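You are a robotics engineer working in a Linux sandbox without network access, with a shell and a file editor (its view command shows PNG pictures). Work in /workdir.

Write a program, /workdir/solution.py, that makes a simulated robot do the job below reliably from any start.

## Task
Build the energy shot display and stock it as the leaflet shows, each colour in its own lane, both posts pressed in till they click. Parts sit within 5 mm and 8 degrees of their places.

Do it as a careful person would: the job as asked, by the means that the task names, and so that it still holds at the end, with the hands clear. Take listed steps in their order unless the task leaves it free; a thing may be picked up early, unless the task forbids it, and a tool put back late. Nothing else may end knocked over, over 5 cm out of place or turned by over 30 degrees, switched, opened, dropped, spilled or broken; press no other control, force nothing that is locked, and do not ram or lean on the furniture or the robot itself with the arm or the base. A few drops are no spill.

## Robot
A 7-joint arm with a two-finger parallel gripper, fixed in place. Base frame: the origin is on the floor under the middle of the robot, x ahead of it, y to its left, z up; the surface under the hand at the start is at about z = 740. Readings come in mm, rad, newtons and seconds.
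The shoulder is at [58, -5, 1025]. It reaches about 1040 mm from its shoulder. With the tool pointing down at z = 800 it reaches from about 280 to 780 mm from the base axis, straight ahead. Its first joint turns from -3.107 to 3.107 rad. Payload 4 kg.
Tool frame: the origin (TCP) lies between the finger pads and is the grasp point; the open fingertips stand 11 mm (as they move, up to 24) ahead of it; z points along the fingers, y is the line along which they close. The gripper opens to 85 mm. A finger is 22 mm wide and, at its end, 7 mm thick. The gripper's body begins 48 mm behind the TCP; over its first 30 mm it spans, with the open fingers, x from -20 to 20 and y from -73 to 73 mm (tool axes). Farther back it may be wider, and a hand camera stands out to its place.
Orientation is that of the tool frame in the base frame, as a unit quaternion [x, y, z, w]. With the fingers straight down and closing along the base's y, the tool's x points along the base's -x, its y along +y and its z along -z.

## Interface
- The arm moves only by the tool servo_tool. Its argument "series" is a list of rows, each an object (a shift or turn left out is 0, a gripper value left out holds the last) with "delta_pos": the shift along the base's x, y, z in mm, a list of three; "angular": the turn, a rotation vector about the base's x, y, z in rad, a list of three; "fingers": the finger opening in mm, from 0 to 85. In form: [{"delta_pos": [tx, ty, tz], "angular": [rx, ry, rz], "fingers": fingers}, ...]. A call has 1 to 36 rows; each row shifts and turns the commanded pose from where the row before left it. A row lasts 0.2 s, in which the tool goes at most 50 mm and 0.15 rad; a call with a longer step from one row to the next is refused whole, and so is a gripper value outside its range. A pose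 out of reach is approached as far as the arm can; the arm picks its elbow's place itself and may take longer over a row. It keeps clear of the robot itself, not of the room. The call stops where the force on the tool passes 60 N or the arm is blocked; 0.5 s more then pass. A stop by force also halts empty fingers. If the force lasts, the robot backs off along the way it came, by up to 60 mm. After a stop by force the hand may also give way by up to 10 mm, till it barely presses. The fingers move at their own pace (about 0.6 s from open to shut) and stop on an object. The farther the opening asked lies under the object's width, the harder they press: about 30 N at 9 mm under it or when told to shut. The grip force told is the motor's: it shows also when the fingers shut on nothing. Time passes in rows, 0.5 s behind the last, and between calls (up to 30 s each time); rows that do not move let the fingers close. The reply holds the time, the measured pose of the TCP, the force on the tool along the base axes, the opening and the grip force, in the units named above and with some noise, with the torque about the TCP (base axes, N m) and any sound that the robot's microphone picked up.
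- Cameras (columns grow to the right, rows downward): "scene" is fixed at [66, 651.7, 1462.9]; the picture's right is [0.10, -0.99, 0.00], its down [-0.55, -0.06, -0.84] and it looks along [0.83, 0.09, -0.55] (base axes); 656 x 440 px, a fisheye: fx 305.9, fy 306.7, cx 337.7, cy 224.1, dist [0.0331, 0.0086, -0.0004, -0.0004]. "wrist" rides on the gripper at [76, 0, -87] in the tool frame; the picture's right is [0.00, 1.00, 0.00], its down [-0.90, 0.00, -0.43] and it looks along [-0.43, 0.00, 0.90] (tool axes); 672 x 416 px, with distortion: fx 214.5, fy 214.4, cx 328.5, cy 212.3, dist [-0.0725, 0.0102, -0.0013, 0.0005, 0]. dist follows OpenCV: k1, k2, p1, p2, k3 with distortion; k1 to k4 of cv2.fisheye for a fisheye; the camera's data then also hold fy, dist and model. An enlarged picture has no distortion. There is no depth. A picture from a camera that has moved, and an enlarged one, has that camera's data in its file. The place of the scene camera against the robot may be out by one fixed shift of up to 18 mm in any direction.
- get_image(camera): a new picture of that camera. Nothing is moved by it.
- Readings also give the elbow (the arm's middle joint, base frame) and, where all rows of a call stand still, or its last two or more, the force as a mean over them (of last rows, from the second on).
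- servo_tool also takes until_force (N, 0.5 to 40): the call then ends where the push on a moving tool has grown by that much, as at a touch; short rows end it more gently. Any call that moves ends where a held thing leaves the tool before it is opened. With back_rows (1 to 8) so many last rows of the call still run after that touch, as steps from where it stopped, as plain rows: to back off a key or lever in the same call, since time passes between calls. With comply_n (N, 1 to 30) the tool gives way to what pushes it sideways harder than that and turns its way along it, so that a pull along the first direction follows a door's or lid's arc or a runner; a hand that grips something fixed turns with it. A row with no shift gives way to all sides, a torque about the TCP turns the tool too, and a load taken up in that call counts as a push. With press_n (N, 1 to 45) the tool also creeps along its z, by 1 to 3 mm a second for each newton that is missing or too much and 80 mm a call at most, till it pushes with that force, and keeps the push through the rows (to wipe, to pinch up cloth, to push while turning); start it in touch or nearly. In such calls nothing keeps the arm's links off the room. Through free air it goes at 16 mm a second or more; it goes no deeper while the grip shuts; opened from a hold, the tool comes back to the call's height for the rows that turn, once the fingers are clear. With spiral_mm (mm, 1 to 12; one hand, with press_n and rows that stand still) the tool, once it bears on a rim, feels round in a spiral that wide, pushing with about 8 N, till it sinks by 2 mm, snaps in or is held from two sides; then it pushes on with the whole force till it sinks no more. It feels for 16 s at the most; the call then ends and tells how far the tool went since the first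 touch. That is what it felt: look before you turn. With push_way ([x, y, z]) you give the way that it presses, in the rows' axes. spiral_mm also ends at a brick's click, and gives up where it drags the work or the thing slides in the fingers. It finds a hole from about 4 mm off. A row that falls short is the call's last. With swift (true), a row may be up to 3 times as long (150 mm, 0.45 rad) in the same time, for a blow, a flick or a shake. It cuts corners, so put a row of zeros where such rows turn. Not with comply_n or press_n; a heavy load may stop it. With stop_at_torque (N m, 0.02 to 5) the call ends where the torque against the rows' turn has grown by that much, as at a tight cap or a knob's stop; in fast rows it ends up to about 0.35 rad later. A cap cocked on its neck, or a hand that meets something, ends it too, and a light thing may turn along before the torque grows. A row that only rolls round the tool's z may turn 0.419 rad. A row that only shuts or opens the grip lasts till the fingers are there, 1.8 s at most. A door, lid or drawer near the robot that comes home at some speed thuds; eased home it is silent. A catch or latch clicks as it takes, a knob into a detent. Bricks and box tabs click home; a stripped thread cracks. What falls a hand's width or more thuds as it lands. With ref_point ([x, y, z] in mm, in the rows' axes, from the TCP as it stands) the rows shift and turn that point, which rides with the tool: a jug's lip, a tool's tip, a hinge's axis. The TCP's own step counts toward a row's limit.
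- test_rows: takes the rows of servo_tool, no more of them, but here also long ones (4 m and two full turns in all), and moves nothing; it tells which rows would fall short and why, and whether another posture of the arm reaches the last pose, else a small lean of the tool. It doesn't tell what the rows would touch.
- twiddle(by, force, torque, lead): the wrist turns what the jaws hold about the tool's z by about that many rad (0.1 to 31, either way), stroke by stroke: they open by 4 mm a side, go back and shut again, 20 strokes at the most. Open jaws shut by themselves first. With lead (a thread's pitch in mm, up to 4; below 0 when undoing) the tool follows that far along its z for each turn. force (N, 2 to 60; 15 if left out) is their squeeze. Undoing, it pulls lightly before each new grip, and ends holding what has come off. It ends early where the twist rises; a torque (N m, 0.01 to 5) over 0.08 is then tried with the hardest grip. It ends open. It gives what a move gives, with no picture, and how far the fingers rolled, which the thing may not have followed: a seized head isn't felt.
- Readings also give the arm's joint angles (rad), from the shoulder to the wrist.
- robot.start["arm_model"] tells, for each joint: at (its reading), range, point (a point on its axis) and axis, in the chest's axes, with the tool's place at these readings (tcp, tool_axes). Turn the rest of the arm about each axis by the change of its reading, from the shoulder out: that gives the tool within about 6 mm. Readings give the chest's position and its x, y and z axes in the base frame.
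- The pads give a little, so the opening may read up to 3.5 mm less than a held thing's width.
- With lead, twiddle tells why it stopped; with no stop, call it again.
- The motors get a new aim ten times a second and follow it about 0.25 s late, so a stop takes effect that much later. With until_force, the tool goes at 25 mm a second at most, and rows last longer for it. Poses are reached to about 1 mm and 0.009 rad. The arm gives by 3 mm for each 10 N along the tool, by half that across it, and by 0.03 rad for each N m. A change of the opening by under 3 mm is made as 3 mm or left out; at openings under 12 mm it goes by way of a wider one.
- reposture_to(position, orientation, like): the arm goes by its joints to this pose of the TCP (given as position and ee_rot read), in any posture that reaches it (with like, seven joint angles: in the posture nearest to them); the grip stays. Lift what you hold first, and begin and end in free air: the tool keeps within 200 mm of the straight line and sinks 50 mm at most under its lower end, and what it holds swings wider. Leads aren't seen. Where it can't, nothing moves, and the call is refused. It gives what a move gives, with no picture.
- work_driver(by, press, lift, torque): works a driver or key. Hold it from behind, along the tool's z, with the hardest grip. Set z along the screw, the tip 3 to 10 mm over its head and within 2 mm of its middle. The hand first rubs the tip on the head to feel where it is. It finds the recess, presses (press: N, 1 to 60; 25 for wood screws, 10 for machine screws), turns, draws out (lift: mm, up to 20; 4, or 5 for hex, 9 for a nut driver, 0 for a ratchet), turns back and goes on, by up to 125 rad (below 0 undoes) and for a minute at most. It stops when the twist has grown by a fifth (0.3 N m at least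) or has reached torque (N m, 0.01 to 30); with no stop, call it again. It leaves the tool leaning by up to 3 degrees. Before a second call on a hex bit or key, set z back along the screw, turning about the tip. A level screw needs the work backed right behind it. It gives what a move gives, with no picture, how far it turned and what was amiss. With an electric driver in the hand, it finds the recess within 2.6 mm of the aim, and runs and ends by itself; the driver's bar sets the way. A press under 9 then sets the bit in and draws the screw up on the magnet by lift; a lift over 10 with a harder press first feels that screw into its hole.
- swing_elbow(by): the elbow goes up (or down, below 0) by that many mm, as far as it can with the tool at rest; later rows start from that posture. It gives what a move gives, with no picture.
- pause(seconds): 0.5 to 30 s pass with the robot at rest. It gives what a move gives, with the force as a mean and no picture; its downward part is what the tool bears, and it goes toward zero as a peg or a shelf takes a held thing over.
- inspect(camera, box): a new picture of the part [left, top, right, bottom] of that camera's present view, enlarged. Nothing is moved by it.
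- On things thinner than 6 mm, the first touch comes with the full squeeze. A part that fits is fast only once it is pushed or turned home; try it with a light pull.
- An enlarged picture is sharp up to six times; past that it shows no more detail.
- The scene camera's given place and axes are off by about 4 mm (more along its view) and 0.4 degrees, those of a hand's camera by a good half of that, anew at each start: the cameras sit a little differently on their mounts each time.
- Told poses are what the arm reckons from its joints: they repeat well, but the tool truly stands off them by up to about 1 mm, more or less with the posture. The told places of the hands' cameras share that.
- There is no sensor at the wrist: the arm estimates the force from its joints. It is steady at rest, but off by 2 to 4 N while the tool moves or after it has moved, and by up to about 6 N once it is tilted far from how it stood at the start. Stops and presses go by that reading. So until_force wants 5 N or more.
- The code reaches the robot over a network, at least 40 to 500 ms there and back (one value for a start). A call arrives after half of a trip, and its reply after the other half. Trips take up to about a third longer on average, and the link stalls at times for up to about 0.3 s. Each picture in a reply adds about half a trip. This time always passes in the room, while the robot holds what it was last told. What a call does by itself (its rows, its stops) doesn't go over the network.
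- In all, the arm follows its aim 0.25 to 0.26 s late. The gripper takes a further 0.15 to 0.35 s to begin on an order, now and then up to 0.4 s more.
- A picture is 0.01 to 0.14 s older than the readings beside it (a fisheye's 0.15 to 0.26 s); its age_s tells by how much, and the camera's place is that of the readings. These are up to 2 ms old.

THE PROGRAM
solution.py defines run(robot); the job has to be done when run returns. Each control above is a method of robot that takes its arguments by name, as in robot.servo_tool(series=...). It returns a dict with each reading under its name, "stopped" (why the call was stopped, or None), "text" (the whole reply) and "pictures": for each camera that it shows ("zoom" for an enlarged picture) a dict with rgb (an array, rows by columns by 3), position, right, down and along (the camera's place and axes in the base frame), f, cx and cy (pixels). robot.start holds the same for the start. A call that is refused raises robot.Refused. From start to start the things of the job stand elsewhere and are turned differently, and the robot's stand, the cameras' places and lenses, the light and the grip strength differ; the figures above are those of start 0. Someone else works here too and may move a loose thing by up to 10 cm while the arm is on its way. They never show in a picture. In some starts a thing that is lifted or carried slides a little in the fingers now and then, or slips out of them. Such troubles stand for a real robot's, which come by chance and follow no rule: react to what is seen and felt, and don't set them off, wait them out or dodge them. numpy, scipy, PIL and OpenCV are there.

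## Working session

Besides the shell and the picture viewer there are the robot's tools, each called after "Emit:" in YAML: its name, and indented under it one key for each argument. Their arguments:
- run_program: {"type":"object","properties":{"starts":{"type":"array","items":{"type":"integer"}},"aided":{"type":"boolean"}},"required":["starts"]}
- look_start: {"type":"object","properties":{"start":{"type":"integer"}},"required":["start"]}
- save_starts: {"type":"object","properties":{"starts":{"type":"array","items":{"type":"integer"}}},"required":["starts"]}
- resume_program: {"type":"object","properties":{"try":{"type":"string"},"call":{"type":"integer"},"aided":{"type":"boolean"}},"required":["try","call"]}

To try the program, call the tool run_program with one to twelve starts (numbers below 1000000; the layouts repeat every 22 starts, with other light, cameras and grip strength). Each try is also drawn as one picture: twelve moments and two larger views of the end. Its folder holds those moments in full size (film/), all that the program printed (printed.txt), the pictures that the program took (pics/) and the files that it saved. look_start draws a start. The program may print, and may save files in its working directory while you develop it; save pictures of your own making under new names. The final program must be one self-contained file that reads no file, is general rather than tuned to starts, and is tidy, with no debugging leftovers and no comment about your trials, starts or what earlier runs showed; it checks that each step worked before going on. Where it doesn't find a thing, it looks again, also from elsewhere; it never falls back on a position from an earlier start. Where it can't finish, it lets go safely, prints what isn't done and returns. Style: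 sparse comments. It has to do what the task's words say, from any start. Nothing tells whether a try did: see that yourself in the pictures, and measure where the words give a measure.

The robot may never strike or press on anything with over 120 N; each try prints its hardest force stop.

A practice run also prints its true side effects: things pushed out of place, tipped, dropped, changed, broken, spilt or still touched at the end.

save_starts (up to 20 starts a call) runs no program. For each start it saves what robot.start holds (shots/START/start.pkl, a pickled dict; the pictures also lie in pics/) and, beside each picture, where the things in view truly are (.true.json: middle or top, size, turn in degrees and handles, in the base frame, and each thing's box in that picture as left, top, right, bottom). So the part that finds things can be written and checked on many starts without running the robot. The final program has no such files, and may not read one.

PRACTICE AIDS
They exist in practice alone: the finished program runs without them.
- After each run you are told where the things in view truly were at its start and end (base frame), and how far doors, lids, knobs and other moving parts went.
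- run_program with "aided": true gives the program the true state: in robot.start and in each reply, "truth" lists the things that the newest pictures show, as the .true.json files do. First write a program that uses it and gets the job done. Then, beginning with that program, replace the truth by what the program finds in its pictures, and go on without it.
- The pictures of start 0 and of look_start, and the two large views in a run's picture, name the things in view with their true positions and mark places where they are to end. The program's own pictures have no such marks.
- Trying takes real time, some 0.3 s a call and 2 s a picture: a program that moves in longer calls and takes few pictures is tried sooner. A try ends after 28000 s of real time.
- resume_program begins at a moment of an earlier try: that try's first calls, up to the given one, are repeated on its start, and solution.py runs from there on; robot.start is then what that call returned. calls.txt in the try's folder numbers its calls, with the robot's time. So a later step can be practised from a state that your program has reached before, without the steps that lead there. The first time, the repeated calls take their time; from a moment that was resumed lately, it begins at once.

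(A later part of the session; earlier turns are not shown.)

```bash
cd /workdir && cat dev/src/b_vision.py
```

```text
# ---------------------------------------------------------------- pictures

# hue and its leeway in degrees, least saturation
COLOURS = {"red": (357, 16, 0.33), "orange": (21, 11, 0.45), "yellow": (44, 11, 0.58),
           "green": (128, 36, 0.24), "purple": (266, 30, 0.22), "wood": (35, 13, 0.26)}
FOOT_TINT = np.array([0.96, 1.0, 1.04])


class Lens:
    def __init__(self, picture):
        self.focal = np.array([picture["f"], picture.get("fy", picture["f"])], float)
        self.centre = np.array([picture["cx"], picture["cy"]], float)
        self.model = picture.get("model")
        self.dist = np.array(picture.get("dist", np.zeros(5)), float)
        self.size = np.array(picture["rgb"].shape[1::-1])

    def project(self, rays):
        plane = rays[..., :2] / np.maximum(rays[..., 2:], 1e-3)
        square = (plane ** 2).sum(axis=-1, keepdims=True)
        if self.model == "fisheye":
            radius = np.sqrt(square) + 1e-9
            angle = np.arctan(radius)
            plane = plane * angle / radius * np.polyval([*self.dist[3::-1], 1], angle ** 2)
        elif self.dist.any():
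            k1, k2, p1, p2, k3 = self.dist
            square, skew = np.minimum(square, 9), np.array([p2, p1])
            plane = plane * (np.polyval([k3, k2, k1, 1], square) + 2 * (plane @ skew)[..., None].clip(-0.1, 0.1))
            plane = plane + square * skew
        return np.clip(plane * self.focal + self.centre, -2e4, 2e4)

    def contains(self, pixels, border=2):
        return ((pixels >= border) & (pixels <= self.size - 1 - border)).all(axis=-1)


def told_pose(picture):
    pose = np.eye(4)
    axes = np.array([picture["right"], picture["down"], picture["along"]], float).T
    pose[:3, :3] = Rotation.from_matrix(axes).as_matrix()
    pose[:3, 3] = picture["position"]
    return pose


def sample(image, pixels):
    spots = np.float32(pixels).reshape(-1, 2)
    padded = np.zeros((-(-len(spots) // 1024) * 1024 or 1024, 2), np.float32)
    padded[:len(spots)] = spots
    values = cv2.remap(image, padded.reshape(-1, 1024, 2), None, cv2.INTER_LINEAR)
    return values.reshape(len(padded), -1)[:len(spots)].reshape(pixels.shape[:-1] + image.shape[2:])


class Mount:
    """Where a camera is said to sit on the tool, by how much that is out, and its colour cast."""

    def __init__(self, told):
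        self.told, self.error, self.cast = told, np.eye(4), np.ones(3, np.float32)


class View:
    def __init__(self, picture, mount=None, gap=None):
        self.lens, self.told = Lens(picture), told_pose(picture)
        self.mount, self.gap = mount or Mount(np.eye(4)), gap
        self.rgb = np.float32(picture["rgb"])
        self.tool = self.told @ inv(self.mount.told)
        self.free = np.ones(self.rgb.shape[:2], np.float32)
        self.layers = {}
        if gap is not None:
            for box in hand_boxes(gap):
                if box.high[2] > -70:
                    self.paint(self.free, apply(self.tool, Box(box.low - 1, box.high + 1).corners()), 0)

    @property
    def pose(self):
        return self.told @ self.mount.error

    @property
    def eye(self):
        return self.pose[:3, 3]

    def project(self, points):
        return self.lens.project(apply(inv(self.pose), points))

    def paint(self, image, corners, value):
        rays = apply(inv(self.pose), corners)
        if rays[:, 2].max() < 5:
            return
        rays /= np.maximum(rays[:, 2:], 1)
        rays[:, 2] = 1
        hull = rays[cv2.convexHull(np.float32(rays[:, :2]), returnPoints=False).ravel()]
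        dense = np.linspace(hull, np.roll(hull, -1, axis=0), 12, axis=1).reshape(-1, 3)
        cv2.fillPoly(image, [np.int32(np.round(self.lens.project(dense)))], value)

    def unhidden(self, points, others, grow=2.0):
        clear = sample(self.free, self.project(points)) > 0.99
        for other in others:
            clear &= ~other.hides(self.eye, points, grow)
        return clear

    def likeness(self, colour):
        """For each pixel, 0 to 1: how much it looks like that colour."""
        if "hsv" not in self.layers:
            smooth = cv2.GaussianBlur(self.rgb, (0, 0), 0.9) / (255 * self.mount.cast)
            self.layers["hsv"] = cv2.cvtColor(smooth, cv2.COLOR_RGB2HSV)
        if colour not in self.layers:
            hue, saturation, value = cv2.split(self.layers["hsv"])
            middle, leeway, least = COLOURS[colour]
            off = np.abs((hue - middle + 180) % 360 - 180)
            self.layers[colour] = np.float32(np.clip(0.5 + 2 * (1 - off / leeway), 0, 1)
                                             * np.clip(0.5 + (saturation - least) / 0.14, 0, 1)
                                             * np.clip((value - 0.05) / 0.05, 0, 1))
        return self.layers[colour]


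# ---------------------------------------------------------------- fitting outlines to edges

class Edges:
    """The picture edges that lie within a range (mm) of a thing's expected edges."""

    def __init__(self, view, thing, pose, others, span):
        self.view, self.thing = view, thing
        points, ways, marked = thing.shape.edges(apply(inv(pose), view.eye))
        world = apply(pose, points)
        pixels = view.project(world)
        scale = view.lens.focal[0] / np.maximum(apply(inv(view.pose), world)[:, 2], 30)
        keep = view.lens.contains(pixels, 5) & view.unhidden(world, others)
        points, ways, marked, pixels, scale = (a[keep] for a in (points, ways, marked, pixels, scale))
        along = unit(view.project(apply(pose, points + 0.2 * ways)) - pixels)
        self.points, self.normals, self.scale = points, along[:, ::-1] * (1, -1), scale
        self.offsets, self.trust = np.zeros(len(points)), np.zeros(len(points))
        if len(points):
            shift, self.trust = self.search(thing.colour, pixels, along, marked, np.clip(span * scale, 1.5, 60))
            self.offsets = (pixels * self.normals).sum(axis=1) + shift

    def search(self, colour, pixels, along, marked, spans):
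        half = np.ceil(spans.max()) + 4
        steps = np.arange(-half, half + 0.1, 0.5)
        spots = (pixels[:, None, None] + steps[:, None, None] * self.normals[:, None, None]
                 + np.arange(-1.5, 2)[:, None] * along[:, None, None])
        profile = sample(self.view.rgb, spots).mean(axis=2)
        slope = 2 * ndimage.gaussian_filter1d(profile, 1.8, axis=1, order=1, mode="nearest")
        outward = slope.sum(axis=2) / np.sqrt(3)
        strength = np.sqrt(outward ** 2 + 3 * np.maximum((slope ** 2).sum(axis=2) - outward ** 2, 0))
        fitting = self.plausibility(colour, spots, outward, marked)
        fitting *= ndimage.minimum_filter1d(sample(self.view.free, spots).min(axis=2), 7, axis=1) > 0.99
        peak = (strength >= np.roll(strength, 1, 1)) & (strength > np.roll(strength, -1, 1))
        near = np.abs(steps) / spans[:, None]
        score = np.sqrt(strength) * fitting * peak * (near <= 1) * (1 - 0.5 * near ** 2)
        rows, best = np.arange(len(score)), score.argmax(axis=1).clip(1, len(steps) - 2)
        before, top, after = (strength[rows, best + k] for k in (-1, 0, 1))
        fine = np.clip(0.25 * (after - before) / np.maximum(2 * top - before - after, 1e-6), -0.25, 0.25)
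        grain = max(np.percentile(strength, 25), 0.3)
        trust = np.clip((top - 1.5 * min(grain, 1.5)) / 3, 0, 1) * (score[rows, best] > 0)
        return steps[best] + fine, trust * np.minimum(2 * fitting[rows, best], 1)

    def plausibility(self, colour, spots, outward, marked):
        if colour in COLOURS:
            like = sample(self.view.likeness(colour), spots).mean(axis=2)
            return np.clip(np.roll(like, 5, 1) - np.roll(like, -5, 1), 0.15, 1)
        if colour == "black":
            return np.where(outward > 0, 1.0, np.where(marked, 0.0, 0.1)[:, None])
        if colour == "white":
            return np.where((outward > 0) == marked[:, None], 1.0, 0.5)
        return np.ones(outward.shape)

    def misses(self, pose):
        return (self.view.project(apply(pose, self.points)) * self.normals).sum(axis=1) - self.offsets


def solve(misses, weights, soft, values, leeway, rounds=4):
    """Robust least squares with a prior about zero; gives the values and their spread."""
    for _ in range(rounds):
        now = misses(values)
        slopes = np.array([(misses(values + 1e-3 * step) - now) / 1e-3 if step.any() else 0 * now
                           for step in np.diag(leeway)])
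        weighted = slopes * weights / (1 + (now / soft) ** 2) ** 2
        normal = weighted @ slopes.T + np.eye(len(values))
        values = values - leeway * np.linalg.solve(normal, weighted @ now + values / np.maximum(leeway, 1e-12))
    return values, leeway * np.sqrt(np.diag(inv(normal)))


class Fit:
    """A thing's pose as the views show it; leeway is the doubt beforehand, in the pivot's axes."""

    def __init__(self, views, thing, others, leeway, spans, guess=None, pivot=np.eye(4)):
        guess = thing.pose if guess is None else guess
        others = [other for other in others if other is not thing]
        values = np.zeros(7)

        def posed(v):
            return guess @ pivot @ frame(v[:3], v[3:6]) @ inv(pivot)

        def misses(v):
            return np.concatenate([edges.misses(posed(v)) for edges in found]) + v[6]

        for span in spans:
            found = [Edges(view, thing, posed(values), others, span) for view in views]
            trust = np.concatenate([edges.trust for edges in found])
            scale = np.concatenate([edges.scale for edges in found])
            # The seventh value lets blur widen or narrow the outline as a whole.
            values, self.spread = solve(misses, trust, np.maximum(0.6 * span * scale, 1), values,
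                                        np.array([*leeway, 0.4]))
        self.pose, self.change, self.found = posed(values), values[:6], found
        close = np.abs(misses(values)) < np.maximum(0.8, 0.3 * scale)
        self.count = len(trust)
        self.support = float((close * np.minimum(2 * trust, 1)).sum() / max(self.count, 1))


def calibrate(mount, foot, foot_views, pad_views):
    """Sets the camera's mount and the foot so that all views agree and the pads are in their place."""
    guess, values = foot.pose, np.zeros(13)
    leeway = np.array([*on_table(8, 0.05, 10), 2.5, 2.5, 3.5, 0.005, 0.005, 0.005, 0.4])

    def misses(v):
        mount.error, foot.pose = frame(v[6:9], v[9:12]), guess @ frame(v[:3], v[3:6])
        return np.concatenate([edges.misses(edges.thing.pose) for edges in found]) + v[12]

    for span in (7, 5, 3.5, 3, 2, 1.2, 0.8):
        seen = [(view, foot) for view in foot_views]
        seen += [(view, Thing("pads", "black", view.tool)) for view in pad_views if span <= 3]
        found = [Edges(view, thing, thing.pose, [], span) for view, thing in seen]
        trust = np.concatenate([edges.trust * (0.03 if edges.thing is foot else 0.1) for edges in found])
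        scale = np.concatenate([edges.scale for edges in found])
        values, _ = solve(misses, trust, np.maximum(0.6 * span * scale, 1), values, leeway)
        close = np.abs(misses(values)) < 1
    return np.average(close, weights=trust + 0.01)


def colour_cast(views, foot):
    spots = apply(foot.pose, list(product(range(-100, 101, 5), (-100, -77, 67, 95), [FOOT_TOP])))
    colours = np.vstack([sample(view.rgb, view.project(spots))[view.unhidden(spots, [])] for view in views]) + 1
    return np.float32(np.median(colours / colours.mean(axis=1, keepdims=True), axis=0) / FOOT_TINT)


def on_table(shift, yaw, height=0.0):
    return shift, shift, height, 0, 0, yaw


# ---------------------------------------------------------------- searching

def edge_field(image, valid):
    """At each cell, the doubled angle of the edge there as a vector of length 0 to 1."""
    shade = np.log(cv2.GaussianBlur(image, (0, 0), 0.6) + 12)
    shade += 2 * (shade - shade.mean(axis=2, keepdims=True))
    slope = cv2.Sobel(shade, -1, 1, 0) + 1j * cv2.Sobel(shade, -1, 0, 1)
    field = (slope ** 2).sum(axis=2) * cv2.erode(valid, np.ones((5, 5)))
    field /= cv2.dilate(np.abs(field), np.ones((3, 3))) + 0.15
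    return np.dstack([field.real, field.imag])


def plan_view(views, colour, rim_level, body_level):
    """The edges at one level and the colour at another, averaged over the views."""
    total, seen = 0, 0
    for view in views:
        pixels = view.project(rim_level)
        valid = np.float32(sample(view.free, pixels) > 0.99)
        like = sample(view.likeness(colour), view.project(body_level)) if colour in COLOURS else 0
        total, seen = total + np.dstack([edge_field(sample(view.rgb, pixels), valid), like * valid]), seen + valid
    total /= np.maximum(seen, min(len(views), 1.5))[..., None]
    total[..., 2] **= 2
    return np.float32(total)


def matches(views, thing, rest, middle, half, others, room=2.0, step=3.0):
    """Scores and poses, best first, for a thing that rests that way somewhere about the middle."""
    rim, ways, _ = thing.shape.edges(apply(inv(rest), rest[:3, 3] + 2000 * UP))
    rim, ways, corners = apply(rest, rim), ways @ rest[:3, :3].T, apply(rest, thing.shape.corners)
    centre = (rim.min(axis=0) + rim.max(axis=0)) / 2
    cells = int(norm(rim - centre, axis=1).max() / step) + 7
    ground, body = (lattice(middle, half + cells * step, step, z)
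                    for z in (np.median(rim[:, 2]), corners[:, 2].max() - 0.3 * np.ptp(corners[:, 2])))
    image = plan_view(views, thing.colour, ground, body)
    places = body[cells:-cells, cells:-cells].reshape(-1, 3)
    best, turns = np.zeros(len(places)), np.zeros(len(places))
    upright = rest[2, 2] > 0.9
    for yaw in [0] if upright and thing.kind in ROUND else np.arange(0, 2 * np.pi, 2 / cells):
        if upright and thing.kind != "foot" and yaw > np.pi:
            break
        spots = np.int32(np.round(apply(flat(0, 0, 0, yaw), rim - centre)[:, :2] / step)) + cells
        normals = -(np.exp(1j * yaw) * (ways[:, 0] + 1j * ways[:, 1])) ** 2 / len(rim)
        pattern, inside = np.zeros((2 * cells + 1,) * 2, complex), np.zeros((2 * cells + 1,) * 2)
        np.add.at(pattern, (spots[:, 1], spots[:, 0]), normals)
        cv2.fillConvexPoly(inside, cv2.convexHull(spots), 1)
        around = cv2.dilate(inside, np.ones((11, 11))) - inside
        layers = [pattern.real, pattern.imag, 0.6 * inside / inside.sum() - 0.4 * around / around.sum()]
        score = cv2.matchTemplate(image, np.float32(np.dstack(layers)), cv2.TM_CCORR).ravel()
        turns[score > best], best = yaw, np.maximum(score, best)
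    if thing.colour in COLOURS and thing.colour != "wood":
        best *= cv2.dilate(image[cells:-cells, cells:-cells, 2], np.ones((9, 9))).ravel() > 0.1
    for other in others:
        best[other.distance(places) < room] = 0
    while best.max() > 0.1:
        i = best.argmax()
        yield best[i], flat(*places[i, :2], 0, turns[i]) @ flat(*-centre[:2]) @ rest
        best[norm(places - places[i], axis=1) < 28] = 0


def find(views, thing, rests, middle, half, others, count=1):
    """Fits for up to so many things of that kind and colour, none of them inside another thing."""
    fits, found = [], []
    taken = [other for other in others if thing not in (other, other.holder)]
    for rest in rests:
        for score, guess in islice(matches(views, thing, rest, middle, half, taken), count + 3):
            fit = Fit(views, thing, taken, on_table(6, 0.06), (6, 4, 2.5, 2), guess)
            fit.score = (fit.support + score) / 2
            fits.append(fit)
    for fit in sorted(fits, key=lambda fit: -fit.score):
        twin = Thing(thing.kind, thing.colour, fit.pose)
        if len(found) < count and fit.score > 0.2 and all(t.distance(twin.middle[None]) > 2 for t in taken):
            found.append(fit)
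            taken.append(twin)
    return found
```

```bash
cd /workdir && cat dev/src/c_arm.py dev/src/d_bench.py
```

```text
# ---------------------------------------------------------------- the arm

SHOULDER = np.array([60.0, 0.0, 1025.0])
UPPER_ARM, FOREARM, HAND = 421.0, 314.0, 310.0
REACH = 722.0
DOWN = np.diag([1.0, -1.0, -1.0, 1.0])


class Trouble(Exception):
    """A step that didn't work."""


def upright_tool(point, yaw, lean=0.0):
    """Fingers down, the camera towards yaw; a lean above 0 points them that way too."""
    return flat(*point, yaw) @ DOWN @ frame(turn=(0, lean, 0))


def bearing(point):
    return heading(point[:2] - SHOULDER[:2])


def radius_of(point):
    return norm(point[:2] - SHOULDER[:2])


def around_base(radius, angle, z):
    return np.array([SHOULDER[0] + radius * np.cos(angle), SHOULDER[1] + radius * np.sin(angle), z])


def to_polar(pose):
    """Radius, bearing, height, roll and lean (two values) of the tool, seen from the first joint."""
    point = pose[:3, 3]
    local = flat(0, 0, 0, -bearing(point)) @ pose
    lean = unit(np.cross(-UP, local[:3, 2])) * np.arccos(np.clip(-local[2, 2], -1, 1))
    roll = heading((frame(turn=-lean) @ local)[:, 0])
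    return np.array([radius_of(point), bearing(point), point[2], roll, lean[0], lean[1]])


def from_polar(polar):
    radius, angle, z, roll, lean_x, lean_y = polar
    return (flat(*around_base(radius, angle, z), angle) @ frame(turn=(lean_x, lean_y, 0))
            @ flat(0, 0, 0, roll) @ DOWN)


def reach_left(pose):
    """Roughly the mm that the arm has to spare at this pose."""
    wrist = pose[:3, 3] - HAND * pose[:3, 2] - SHOULDER
    span = norm(wrist)
    bend = np.arccos(np.clip((span ** 2 + FOREARM ** 2 - UPPER_ARM ** 2) / (2 * span * FOREARM), -1, 1))
    pitch = np.arcsin(wrist[2] / span) - bend
    forearm = np.append(unit(wrist[:2]) * np.cos(pitch), np.sin(pitch))
    return min(REACH - span, norm(wrist[:2]) - 185, span - 265, 300 * (1.95 - np.arccos(forearm @ pose[:3, 2])))


def leaned_into_reach(pose):
    point = pose[:3, 3]
    side = np.array([np.sin(bearing(point)), -np.cos(bearing(point)), 0]) * (1 if radius_of(point) > 420 else -1)
    for lean in np.arange(0, 1.0, 0.01):
        leaned = turned_about(pose, point, side * lean)
        if reach_left(leaned) >= -3:
            return leaned
    return pose


def straight(a, b):
    turn, shift = turn_between(a, b), b[:3, 3] - a[:3, 3]
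    count = int(max(norm(shift) / 10, norm(turn) / 0.05)) + 1
    return [frame(shift * t) @ turned_about(a, a[:3, 3], turn * t) for t in np.arange(1, count + 1) / count]


def paced(path, speed, spin):
    """One pose for each row along a dense path, easing in and out."""
    costs = [max(norm(b[:3, 3] - a[:3, 3]) / speed, norm(turn_between(a, b)) / spin, 1e-6)
             for a, b in zip(path, path[1:])]
    marks = np.append(0, np.cumsum(costs))
    easing = 3 if speed > 10 and marks[-1] > 0.3 else 1
    count = int(np.ceil(marks[-1])) + easing - 1
    pace = np.minimum(np.minimum(np.arange(count) + 1, count - np.arange(count)), easing)
    poses = []
    for mark in np.cumsum(pace) / pace.sum() * marks[-1]:
        i = min(np.searchsorted(marks, mark), len(path) - 1)
        t, a, b = (mark - marks[i - 1]) / costs[i - 1], path[i - 1], path[i]
        poses.append(frame((b[:3, 3] - a[:3, 3]) * t) @ turned_about(a, a[:3, 3], turn_between(a, b) * t))
    return poses


class Arm:
    def __init__(self, robot):
        self.robot = robot
        self.read(robot.start)
        self.aim = self.pose
        picture = robot.start["pictures"].get("wrist") or robot.get_image(camera="wrist")["pictures"]["wrist"]
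        self.lens = Lens(picture)
        self.mount = Mount(inv(self.pose) @ told_pose(picture))

    def read(self, reply):
        self.reply = reply
        self.pose = frame(reply["position"], Rotation.from_quat(reply["ee_rot"]).as_rotvec())
        self.gap, self.force = reply["finger_gap"], np.array(reply["force"])

    def servo(self, rows, **options):
        self.read(self.robot.servo_tool(series=rows, **options))
        if self.reply["stopped"] or options:
            self.aim = self.pose
        return self.reply["stopped"]

    def follow(self, path, speed=42.0, spin=0.125, gap=None, rest=2, **options):
        """Runs along the path; gives the reason if it was stopped."""
        poses = [self.aim] + paced([self.aim] + path, speed, spin)
        rows = [{"delta_pos": (b[:3, 3] - a[:3, 3]).tolist(), "angular": turn_between(a, b).tolist()}
                for a, b in zip(poses, poses[1:])] + [{}] * rest
        if gap is not None:
            rows[0]["fingers"] = float(gap)
        self.aim = poses[-1]
        for first in range(0, len(rows), 36):
            if self.servo(rows[first:first + 36], **options):
                return self.reply["stopped"]
        return None

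    def arrive(self, path, **options):
        stopped = self.follow(path, **options)
        if stopped:
            raise Trouble(stopped)
        for _ in range(2):
            if norm(self.pose[:3, 3] - path[-1][:3, 3]) < 4 and norm(turn_between(self.pose, path[-1])) < 0.04:
                return
            self.aim = self.pose
            self.follow(straight(self.pose, path[-1]), speed=10)
        raise Trouble("the arm doesn't get there")

    def move(self, goal, **options):
        self.arrive(straight(self.aim, goal), **options)

    def route(self, goal, height):
        """Up to that height, round the base and down again."""
        ends = [[leaned_into_reach(p) for p in straight(pose, raised(pose, max(height - pose[2, 3], 0)))]
                for pose in (self.aim, goal)]
        a, b = to_polar(ends[0][-1]), to_polar(ends[1][-1])
        last_joint = self.reply["joint angles"][6]
        a[3] = last_joint + wrap(a[3] - last_joint)
        if abs(a[3] + wrap(b[3] - a[3])) < 3.3:
            b[3] = a[3] + wrap(b[3] - a[3])
        across = []
        for t in np.linspace(0, 1, 41)[1:]:
            polar = a + t * (b - a)
            way = abs(b[1] - a[1]) * polar[0]
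            polar[0] = min(polar[0], max(540, a[0] - t * way, b[0] - (1 - t) * way))
            across.append(leaned_into_reach(from_polar(polar)))
        return ends[0] + across + ends[1][::-1] + [goal]

    def travel(self, goal, height, **options):
        self.arrive(self.route(goal, height), **options)

    def grip(self, gap):
        self.servo([{"fingers": float(gap)}, {}, {}])

    def look(self, points=None, zoom=6.0):
        """A wrist picture; with points, enlarged as far as they stay in it."""
        reply = None
        if points is not None:
            camera = self.pose @ self.mount.told @ self.mount.error
            pixels = np.clip(self.lens.project(apply(inv(camera), points)), 0, self.lens.size)
            half = self.lens.size / 2 * max(1 / zoom, *((np.ptp(pixels, axis=0) + 12) / self.lens.size))
            if half[0] < 0.4 * self.lens.size[0]:
                middle = np.clip((pixels.min(axis=0) + pixels.max(axis=0)) / 2, half, self.lens.size - half)
                box = [int(round(v)) for v in (*(middle - half), *(middle + half))]
                reply = self.robot.inspect(camera="wrist", box=box)["pictures"]["zoom"]
        picture = reply or self.robot.get_image(camera="wrist")["pictures"]["wrist"]
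        view = View(picture, self.mount, self.gap)
        self.pose = view.tool
        return view


# ---------------------------------------------------------------- what stands where

# Seen from the foot's bearing: angle, roll and lean of the views over the table.
SURVEY = (((0, 0, 0.2), (0.42, 0, 0.25), (0.42, 1.57, 0.25), (-0.42, 0, 0.25), (-0.42, -1.57, 0.35)),
          ((-0.55, -0.7, 0.3), (-0.2, 0.8, 0.35), (0.2, -0.8, 0.35), (0.7, 0.4, 0.3)))


class Bench:
    def __init__(self, arm):
        self.arm, self.table = arm, 740.0
        self.foot = Thing("foot", "black", np.eye(4))
        self.things, self.lanes = [self.foot], {}

    def view_from(self, point, roll, lean, points=None):
        tool = leaned_into_reach(upright_tool(point, bearing(point) + roll, lean))
        self.arm.travel(tool, self.table + 220, gap=85)
        return self.arm.look(points)

    def spot_foot(self, view, half):
        for fit in find([view], self.foot, [flat(0, 0, self.table)], view.tool[:3, 3], half, []):
            fit = max((Fit([view], self.foot, [], on_table(8, 0.06, 10), (6, 3, 1.5), fit.pose @ flat(0, 0, 0, turn))
                       for turn in (0, np.pi)), key=lambda fit: fit.support)
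            self.foot.pose = fit.pose
            return fit.support
        return 0

    def find_foot(self):
        view = self.arm.look()
        for angle in (0.6, 0, 1.2, -0.5, 0.3):
            if self.spot_foot(view, 500) > 0.5:
                middle = self.foot.pose[:3, 3]
                view = self.view_from(around_base(min(radius_of(middle), 520), bearing(middle), 1040), 0, 0.2)
                if self.spot_foot(view, 200) > 0.7 and self.calibrate() > 0.8:
                    self.table = self.foot.pose[2, 3]
                    return
            view = self.view_from(around_base(480, angle, 1100), 0, 0.2)
        raise Trouble("the display's foot isn't to be seen")

    def calibrate(self):
        arm, foot_views, pad_views = self.arm, [], []
        middle = self.foot.pose[:3, 3]
        for roll in (-2.0, 0, 2.0):
            point = apply(flat(*middle, bearing(middle) + roll), (-45, 0, 200))
            foot_views.append(self.view_from(point, roll, 0.1, middle + ring(120)))
            pad_views.append(arm.look(apply(arm.pose, SHAPES["pads"].corners * 1.1)))
            pad_views[-1].free[:] = 1
        agreement = calibrate(arm.mount, self.foot, foot_views, pad_views)
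        arm.mount.cast = colour_cast(foot_views, self.foot)
        return agreement

    def survey(self):
        self.find_foot()
        middle, views = self.foot.pose[:3, 3], []
        for stations in SURVEY:
            for angle, roll, lean in stations:
                point = around_base(min(radius_of(middle), 520) - 10, bearing(middle) + angle, self.table + 335)
                views.append(self.view_from(point, roll, lean))
            try:
                return self.take_stock(views)
            except Trouble:
                if stations is SURVEY[-1]:
                    raise

    def add(self, views, kind, colour, count=1):
        fits = find(views, Thing(kind, colour, np.eye(4)), [flat(0, 0, self.table)], self.foot.pose[:3, 3], 640,
                    self.things, count)
        if len(fits) < count or fits[-1].score < 0.38:
            raise Trouble(f"not every {colour} {kind} is to be seen")
        self.things += [Thing(kind, colour, fit.pose) for fit in fits]
        return self.things[-1]

    def add_holder(self, views, kind, contents):
        holder = self.add(views, kind, "wood")
        parts = [Thing(*content, holder) for content in contents]
        self.things += parts

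        def support(pose):
            holder.pose = pose
            return np.mean([Fit(views, part, self.things, on_table(3, 0.02), (4, 2)).support for part in parts])

        if support(max((holder.pose, holder.pose @ flat(0, 0, 0, np.pi)), key=support)) < 0.45:
            raise Trouble(f"the parts in the {kind} aren't to be seen")

    def read_leaflet(self, views):
        leaflet, fits = Thing("leaflet", "white", np.eye(4)), []
        bars = matches(views, Thing("bar", "red", np.eye(4)), flat(0, 0, self.table + PLAN_BAR[2, 3]),
                       self.foot.pose[:3, 3], 640, self.things, room=45)
        for (_, bar), turn in product(islice(bars, 4), (0, np.pi)):
            fits.append(Fit(views, leaflet, self.things, (6, 6, 4, 0.02, 0.03, 0.05), (14, 9, 5, 3),
                            bar @ flat(0, 0, 0, turn) @ inv(PLAN_BAR) @ LEAFLET_REST, frame(PLAN_RIM.mean(axis=0))))
        fits = [fit for fit in fits if fit.support > 0.6]
        if not fits:
            raise Trouble("the leaflet isn't to be seen")
        leaflet.pose = max(fits, key=lambda fit: fit.support).pose
        self.things.append(leaflet)
        shown = {colour: sum(sample(view.likeness(colour) * view.free, view.project(apply(leaflet.pose, PLAN_LANES)))
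                             for view in views).mean(axis=1) for colour in FLAVOURS}
        order = max(permutations(FLAVOURS), key=lambda order: sum(shown[c][i] for i, c in enumerate(order)))
        self.lanes = dict(zip(order, LANES))

    def take_stock(self, views):
        self.things = [self.foot]
        self.add_holder(views, "rack", RACK_PARTS)
        self.add(views, "header", "red")
        self.read_leaflet(views)
        for colour in FLAVOURS:
            self.add(views, "bottle", colour, len(WELL_ROWS))
        self.add_holder(views, "stand", STAND_PARTS)

    def clearance(self, points, but=()):
        """The least distance from the points to the table and to the things on it."""
        room = points[:, 2].min() - self.table
        for thing in self.things:
            near = norm(points - thing.middle, axis=1) < norm(thing.shape.size) / 2 + min(room, 40)
            if thing not in but and near.any():
                room = min(room, thing.distance(points[near]).min())
        return min(room, 40)
```

```bash
cd /workdir && cat dev/src/e_plan.py dev/src/f_job.py dev/src/x_log.py dev/lib.py dev/replay.py
```

```text
# ---------------------------------------------------------------- choosing grips

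# Along the part, height, yaw, width, opening to take it, opening to let go, cost.
GRIPS = {
    "panel": [(x, 72, 0, 5, 24, 16, cost) for x, cost in ((28, 0), (0, 0.4), (-28, 0.6), (55, 1.2), (-55, 1.5))],
    "divider": [(x, 50, 0, 5, 24, 16, cost) for x, cost in ((0, 0), (25, 0.3), (-25, 0.6))],
    "header": [(x, 38, 0, 22, 42, 36, cost) for x, cost in ((35, 0), (0, 1), (-35, 2))],
    "tag": [(0, 45, np.pi / 2, 56, 72, 63, 0)],
    "bottle": [(0, 66, 0, 34, 50, 41, 0), (0, 75, 0, 34, 50, 41, 0.5), (0, 101, 0, 26, 40, 33, 2)],
    "post": [(0, 128, 0, 16, 36, 30, 0)],
}
LEANS = np.arange(-7, 8) / 10

Grip = namedtuple("Grip", "tool width opening release cost")
Plan = namedtuple("Plan", "cost grip start goal")


def grips_of(kind):
    return sorted((Grip(upright_tool((x, 0, z), yaw, lean), *gaps, cost + 3 * abs(lean))
                   for (x, z, yaw, *gaps, cost), lean in product(GRIPS[kind], LEANS)), key=lambda grip: grip.cost)


def twins(kind, pose):
    """The poses in which the part looks just the same."""
    count = 24 if kind in ROUND else 2
    return [pose @ flat(0, 0, 0, 2 * np.pi * i / count) for i in range(count)]


def reach_cost(tool):
    spare = min(reach_left(tool), reach_left(raised(tool, 35)))
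    roll = abs(to_polar(tool)[3]) / np.pi
    return np.inf if spare < 0 else max(25 - spare, 0) / 15 + 0.3 * roll + roll ** 6


def room_cost(bench, part, tool, gaps):
    room = bench.clearance(apply(tool, hand_skin(*gaps)), but=[part])
    return np.inf if room < 1.5 else max(9 - room, 0) ** 2 / 25 + max(25 - room, 0) / 60


def sight_cost(bench, part, goal, tool):
    """How much of the part's lower end is hidden just before it goes in."""
    above = raised(goal, 30)
    eye = (raised(tool, 30) @ bench.arm.mount.told)[:3, 3]
    outline = apply(above, part.shape.edges(apply(inv(above), eye))[0])
    low = outline[outline[:, 2] < outline[:, 2].min() + 20]
    return 2 * np.any([t.hides(eye, low, 2) for t in bench.things if t is not part], axis=0).mean()


def cheapest(poses, grip, limit, further_cost):
    best = (limit, None)
    for cost, pose in sorted(((reach_cost(pose @ grip.tool), pose) for pose in poses), key=lambda pair: pair[0]):
        if cost < best[0]:
            best = min(best, (cost + further_cost(pose, pose @ grip.tool), pose), key=lambda pair: pair[0])
    return best


def best_plan(bench, part, goal):
    """The grip that suits both where the part is and where it goes; None if there is none."""
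    best = Plan(np.inf, None, None, None)
    for grip in grips_of(part.kind):
        if grip.cost >= best.cost:
            break
        taking, start = cheapest(twins(part.kind, part.pose), grip, best.cost - grip.cost,
                                 lambda _, tool: room_cost(bench, part, tool, (grip.width, grip.opening)))
        if start is None:
            continue
        putting, end = cheapest(twins(part.kind, goal), grip, best.cost - grip.cost - taking,
                                lambda pose, tool: (room_cost(bench, part, tool, (grip.width, grip.release))
                                                    + sight_cost(bench, part, pose, tool)))
        if end is not None:
            best = Plan(grip.cost + taking + putting, grip, start, end)
    return best if best.grip else None


# ---------------------------------------------------------------- the job

SEAT_DEPTH = {"panel": 20, "divider": 20, "tag": 20, "bottle": 20, "post": 20, "header": 16}
IN_HAND = (3, 0.3, 3, 0.004, 0.06, 0.004)


class Job:
    def __init__(self, robot):
        self.arm = Arm(robot)
        self.bench = Bench(self.arm)

    def steps(self):
        """Kind, colour and the mouth of its seat in the foot's frame, in the leaflet's order."""
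        lanes = self.bench.lanes.items()
        return ([("panel", "yellow", flat(0, PANEL_ROW, FOOT_TOP))]
                + [("divider", "white", flat(x, DIVIDER_ROW, FOOT_TOP, np.pi / 2)) for x in DIVIDER_SLOTS]
                + [("bottle", colour, flat(x, y, FOOT_TOP)) for y in WELL_ROWS for colour, x in lanes]
                + [("tag", colour, flat(x, TAG_ROW, FOOT_TOP)) for colour, x in lanes]
                + [("post", "grey", flat(x, POST_ROW, FOOT_TOP)) for x in POST_HOLES]
                + [("header", "red", flat(0, POST_ROW, FOOT_TOP - SEAT_DEPTH["post"] + SHAPES["post"].size[2]))])

    def go(self, goal, held=None, gap=None):
        """Travels high enough for the hand and what it holds to clear everything on the way."""
        arm, bench = self.arm, self.bench
        body = hand_skin(round(max(arm.gap, gap or 0)))[::3]
        if held:
            body = np.vstack([body, apply(held.local, held.shape.skin)])
        hang = goal[2, 3] - apply(goal, body)[:, 2].min()
        for height in bench.table + hang + np.arange(130, 300, 20):
            route = arm.route(goal, height)
            if all(bench.clearance(apply(pose, body), [held]) > 22 for pose in route if pose[2, 3] > height - 1):
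                break
        arm.arrive(route, gap=gap)

    def take(self, part, seat):
        arm, bench = self.arm, self.bench
        plan = best_plan(bench, part, bench.foot.pose @ seat)
        if plan is None:
            raise Trouble("no grip reaches it")
        part.pose, grip = plan.start, plan.grip
        tool = part.pose @ grip.tool
        self.go(leaned_into_reach(raised(tool, part.corners[:, 2].max() + 45 - tool[2, 3])), gap=grip.opening)
        fit = Fit([arm.look()], part, bench.things, on_table(4, 0.03), (6, 3, 1.5))
        if fit.support < 0.4:
            raise Trouble("it isn't where it was")
        part.pose = fit.pose
        tool = part.pose @ grip.tool
        arm.move(leaned_into_reach(raised(tool, part.corners[:, 2].max() + 32 - tool[2, 3])))
        arm.move(tool, speed=5, until_force=10)
        fit = Fit([arm.look(part.corners)], part, bench.things, on_table(2, 0.02), (3, 1.5, 0.8))
        part.pose = fit.pose
        arm.grip(max(grip.width - 10, 0))
        if not -4.5 < arm.gap - grip.width < 2:
            raise Trouble("the fingers didn't get it")
        part.hand_to(arm)
        self.watch(part, arm.look(part.corners), (3, 1.5, 0.8))
        arm.move(raised(arm.aim, 30), speed=6, rest=0)
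        return plan

    def watch(self, part, view, spans):
        fit = Fit([view], part, self.bench.things, IN_HAND, spans, pivot=inv(part.local))
        part.pose = fit.pose

    def put(self, part, plan, mouth):
        arm, bench, foot = self.arm, self.bench, self.bench.foot

        def tool(height):
            return raised(foot.pose @ mouth, height) @ inv(part.local)

        self.go(leaned_into_reach(tool(max(115 - mouth[2, 3], 30))), part)
        view = arm.look()
        self.watch(part, view, (4, 2, 1))
        foot.pose = Fit([view], foot, bench.things, on_table(3, 0.02), (4, 2, 1)).pose
        arm.arrive([leaned_into_reach(tool(h)) for h in np.linspace(max(110 - mouth[2, 3], 25), 7, 12)], speed=20)
        view = arm.look(np.vstack([part.corners, apply(foot.pose @ mouth, ring(40))]))
        self.watch(part, view, (2, 1, 0.6))
        foot.pose = Fit([view], foot, bench.things, on_table(1, 0.005), (2, 1, 0.6), pivot=mouth).pose
        for height in (4.5, 2.5):
            arm.follow([tool(height) @ inv(arm.pose) @ arm.aim], speed=5)
            print("   miss", (inv(foot.pose @ mouth) @ part.pose)[:3, 3].round(2))
        depth = SEAT_DEPTH[part.kind]
        stopped = arm.follow(straight(arm.aim, raised(arm.aim, -depth - 8)), speed=2, until_force=8)
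        off = (inv(foot.pose @ mouth) @ part.pose)[:3, 3]
        print("   down", off.round(2), stopped)
        if off[2] > -5:
            arm.servo([{}] * 10, press_n=8, spiral_mm=3)
            print("   spiral", (inv(foot.pose @ mouth) @ part.pose)[:3, 3].round(2), arm.reply["stopped"])
        if part.kind == "post":
            for force in (15, 30, 45):
                arm.servo([{}] * 10, press_n=force)
                print("   press", (inv(foot.pose @ mouth) @ part.pose)[:3, 3].round(2), arm.reply["stopped"])
        arm.look(part.corners)
        part.hand_to(foot)
        arm.grip(plan.grip.release)
        arm.move(leaned_into_reach(raised(arm.aim, part.corners[:, 2].max() + 40 - arm.aim[2, 3])), speed=15)
        fit = Fit([arm.look(part.corners)], part, bench.things, (1, 1, 5, 0.02, 0.02, 0.01), (5, 3, 1.5, 0.8))
        part.pose = fit.pose
        print("   seen", (inv(foot.pose @ mouth) @ part.pose)[:3, 3].round(2))

    def work(self):
        bench = self.bench
        bench.survey()
        for kind, colour, mouth in self.steps():
            part = min((t for t in bench.things if (t.kind, t.colour) == (kind, colour) and t.holder is not bench.foot),
                       key=lambda t: radius_of(t.middle))
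            print("##", part, mouth[:2, 3])
            plan = self.take(part, raised(mouth, -SEAT_DEPTH[kind]))
            self.put(part, plan, raised(inv(bench.foot.pose) @ plan.goal, SEAT_DEPTH[kind]))


def run(robot):
    try:
        Job(robot).work()
    except Trouble as trouble:
        print("not done:", trouble)
import glob,pickle,json,os,sys,time
_src=''.join(open(f).read() for f in sorted(glob.glob('/workdir/dev/src/*.py')))
open('/tmp/sol_cat.py','w').write(_src)
exec(compile(_src,'/tmp/sol_cat.py','exec'))
np.set_printoptions(precision=2,suppress=True,linewidth=170)
from mont import mont
def truth(s):
    T={}
    for c in ('scene','wrist'):
        for t in json.load(open(f'/workdir/shots/{s}/pics/000_{c}.true.json'))['things']: T[(t['name'],tuple(t['centre']))]=t
    return list(T.values())
def overlay(fit,k=0,im=None,gain=0.7):
    e=fit.found[k]
    if im is None: im=np.uint8(255*(e.view.rgb/255)**gain*(0.75+0.25*e.view.free[...,None]))
    px=e.view.project(apply(fit.pose,e.points)); m=e.misses(fit.pose)
    for p,mi,t,sc in zip(px,m,e.trust,e.scale):
        c=(0,0,255) if t<0.25 else (0,255,0) if abs(mi)<max(0.8,0.3*sc) else (255,0,0)
        u,v=int(round(p[0])),int(round(p[1]))
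        if 0<=u<im.shape[1] and 0<=v<im.shape[0]: im[v,u]=c; im[v,max(u-1,0)]=c
    return im
def survey(s):
    d=pickle.load(open(glob.glob(f'/workdir/runs/0[01][09]_start{s}/survey.pkl')[0],'rb'))
    m=Mount(d['mount'])
    return m,[View(p,m,85) for p in d['wide']],[View(p,m,g) for p,g in d['cal']],d['truth']
def csurvey(s):
    m,W,C,T=survey(s); m.error,P=pickle.load(open('/workdir/dev/cal.pkl','rb'))[s]
    foot=Thing('foot','black',P); m.cast=colour_cast(C[1:],foot)
    return foot,W,C,T
def tpose(t): return flat(*t['centre'][:2],t['foot_top_z'][0],np.radians(t['yaw']))
def tri(views,pix,x0=(500,300,800)):
    from scipy.optimize import least_squares
    r=least_squares(lambda p:np.concatenate([v.project(p)-q for v,q in zip(views,pix)]),x0); return r.x,np.abs(r.fun).max()
def onplane(view,pix,P):
    from scipy.optimize import least_squares
    r=least_squares(lambda p:view.project(apply(P,(p[0],p[1],0)))-pix,(0,0)); return r.x
def bench_of(s):
    class A: pass
    a=A(); a.mount=Mount(pickle.load(open('/workdir/dev/mount.pkl','rb')))
    b=Bench(a); b.things=[Thing(*x) for x in pickle.load(open('/workdir/dev/things.pkl','rb'))[s]]
    b.foot=b.things[0]; b.table=b.foot.pose[2,3]; b.lanes=dict(zip(FLAVOURS,LANES))
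    for t in b.things:
        if t.kind in('panel','divider','tag'): t.hand_to([x for x in b.things if x.kind=='rack'][0])
        if t.kind=='post': t.hand_to([x for x in b.things if x.kind=='stand'][0])
    return b
"""python3 replay.py RUN [fits to draw, e.g. 12,13 or 12+13] [cols] [scale]; caches fits in /tmp"""
import sys,os,glob,pickle,io,contextlib,cv2,numpy as np,types
from mont import mont
def rundir(r): return glob.glob('/workdir/runs/'+r.replace(':','_start'))[0]
def load(r):
    d=rundir(r); L=pickle.load(open(d+'/log.pkl','rb'))
    files=sorted(glob.glob(d+'/pics/*.png'),key=lambda f:(int(os.path.basename(f).split('_')[0]),f)); i=0
    for n,kw,q in L:
        for k in sorted(q['pictures']):
            while k not in os.path.basename(files[i]): i+=1
            q['pictures'][k]['file']=files[i]; i+=1
    return L
def withrgb(q): return dict(q,pictures={k:dict(p,rgb=cv2.imread(p['file'])[:,:,::-1].copy()) for k,p in q['pictures'].items()})
class Done(BaseException): pass
class Robot:
    class Refused(Exception): pass
    def __init__(s,L): s.L=L; s.i=0; s.start=withrgb(L[0][2])
    def __getattr__(s,name):
        def call(**kw):
            s.i+=1
            if s.i>=len(s.L) or s.L[s.i][0]!=name: raise Done('diverged at %d %s'%(s.i,name))
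            return withrgb(s.L[s.i][2])
        return call
def cases(r):
    """every small Fit of the run as plain data"""
    f=rundir(r)+'/cases.pkl'
    if os.path.exists(f): return pickle.load(open(f,'rb'))
    G={'__name__':'sol'}; exec(compile(open(rundir(r)+'/solution.py').read(),'sol','exec'),G); out=[]
    vi=G['View'].__init__
    def vinit(self,picture,*a,**k): vi(self,picture,*a,**k); self.pic={k:v for k,v in picture.items() if k!='rgb'}
    G['View'].__init__=vinit
    def fit(self,views,thing,others,*a,**k):
        c=dict(views=[(v.pic,v.gap) for v in views],mount=(views[0].mount.told,views[0].mount.error,views[0].mount.cast),thing=(thing.kind,thing.colour,thing.pose),others=[(t.kind,t.colour,t.pose) for t in others if t is not thing],a=a,k=k,held=type(thing.holder).__name__=='Arm',call=R.i)
        G['_fit_init'](self,views,thing,others,*a,**k); c['pose']=self.pose; c['support']=self.support
        if len(views)<=3: out.append(c)
    G['Fit'].__init__=fit; R=Robot(load(r))
    with contextlib.redirect_stdout(io.StringIO()):
        try: G['_run'](R)
        except (Done,Exception) as e: sys.stderr.write(repr(e)+'\n')
    pickle.dump(out,open(f,'wb')); return out
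def unpack(c):
    import lib
    m=lib.Mount(c['mount'][0]); m.error,m.cast=c['mount'][1:]
    V=[lib.View(dict(p,rgb=cv2.imread(p['file'])[:,:,::-1].copy()),m,g) for p,g in c['views']]
    return V,lib.Thing(*c['thing']),[lib.Thing(*t) for t in c['others']]
if __name__=='__main__':
    import lib
    a=sys.argv; ims=[]
    for grp in a[2].split(','):
        im=None
        if grp[0]=='c':
            q=load(a[1])[int(grp[1:])][2]; im=np.uint8(255*(list(withrgb(q)['pictures'].values())[0]['rgb']/255)**0.75)
        else:
          for i in grp.split('+'):
            c=cases(a[1])[int(i)]; f=lib.Fit(*unpack(c),*c['a'],**c['k']); im=lib.overlay(f,0,im)
            print(i,c['thing'][:2],f.count,round(f.support,2),f.change[:3],np.degrees(f.change[3:]))
        cv2.putText(im,grp,(5,15),0,0.5,(255,255,0),1); ims.append(im)
    mont(ims,int(a[3]) if len(a)>3 else 2,'/workdir/v/m.png',float(a[4]) if len(a)>4 else 1)cat: dev/src/x_log.py: No such file or directory
```

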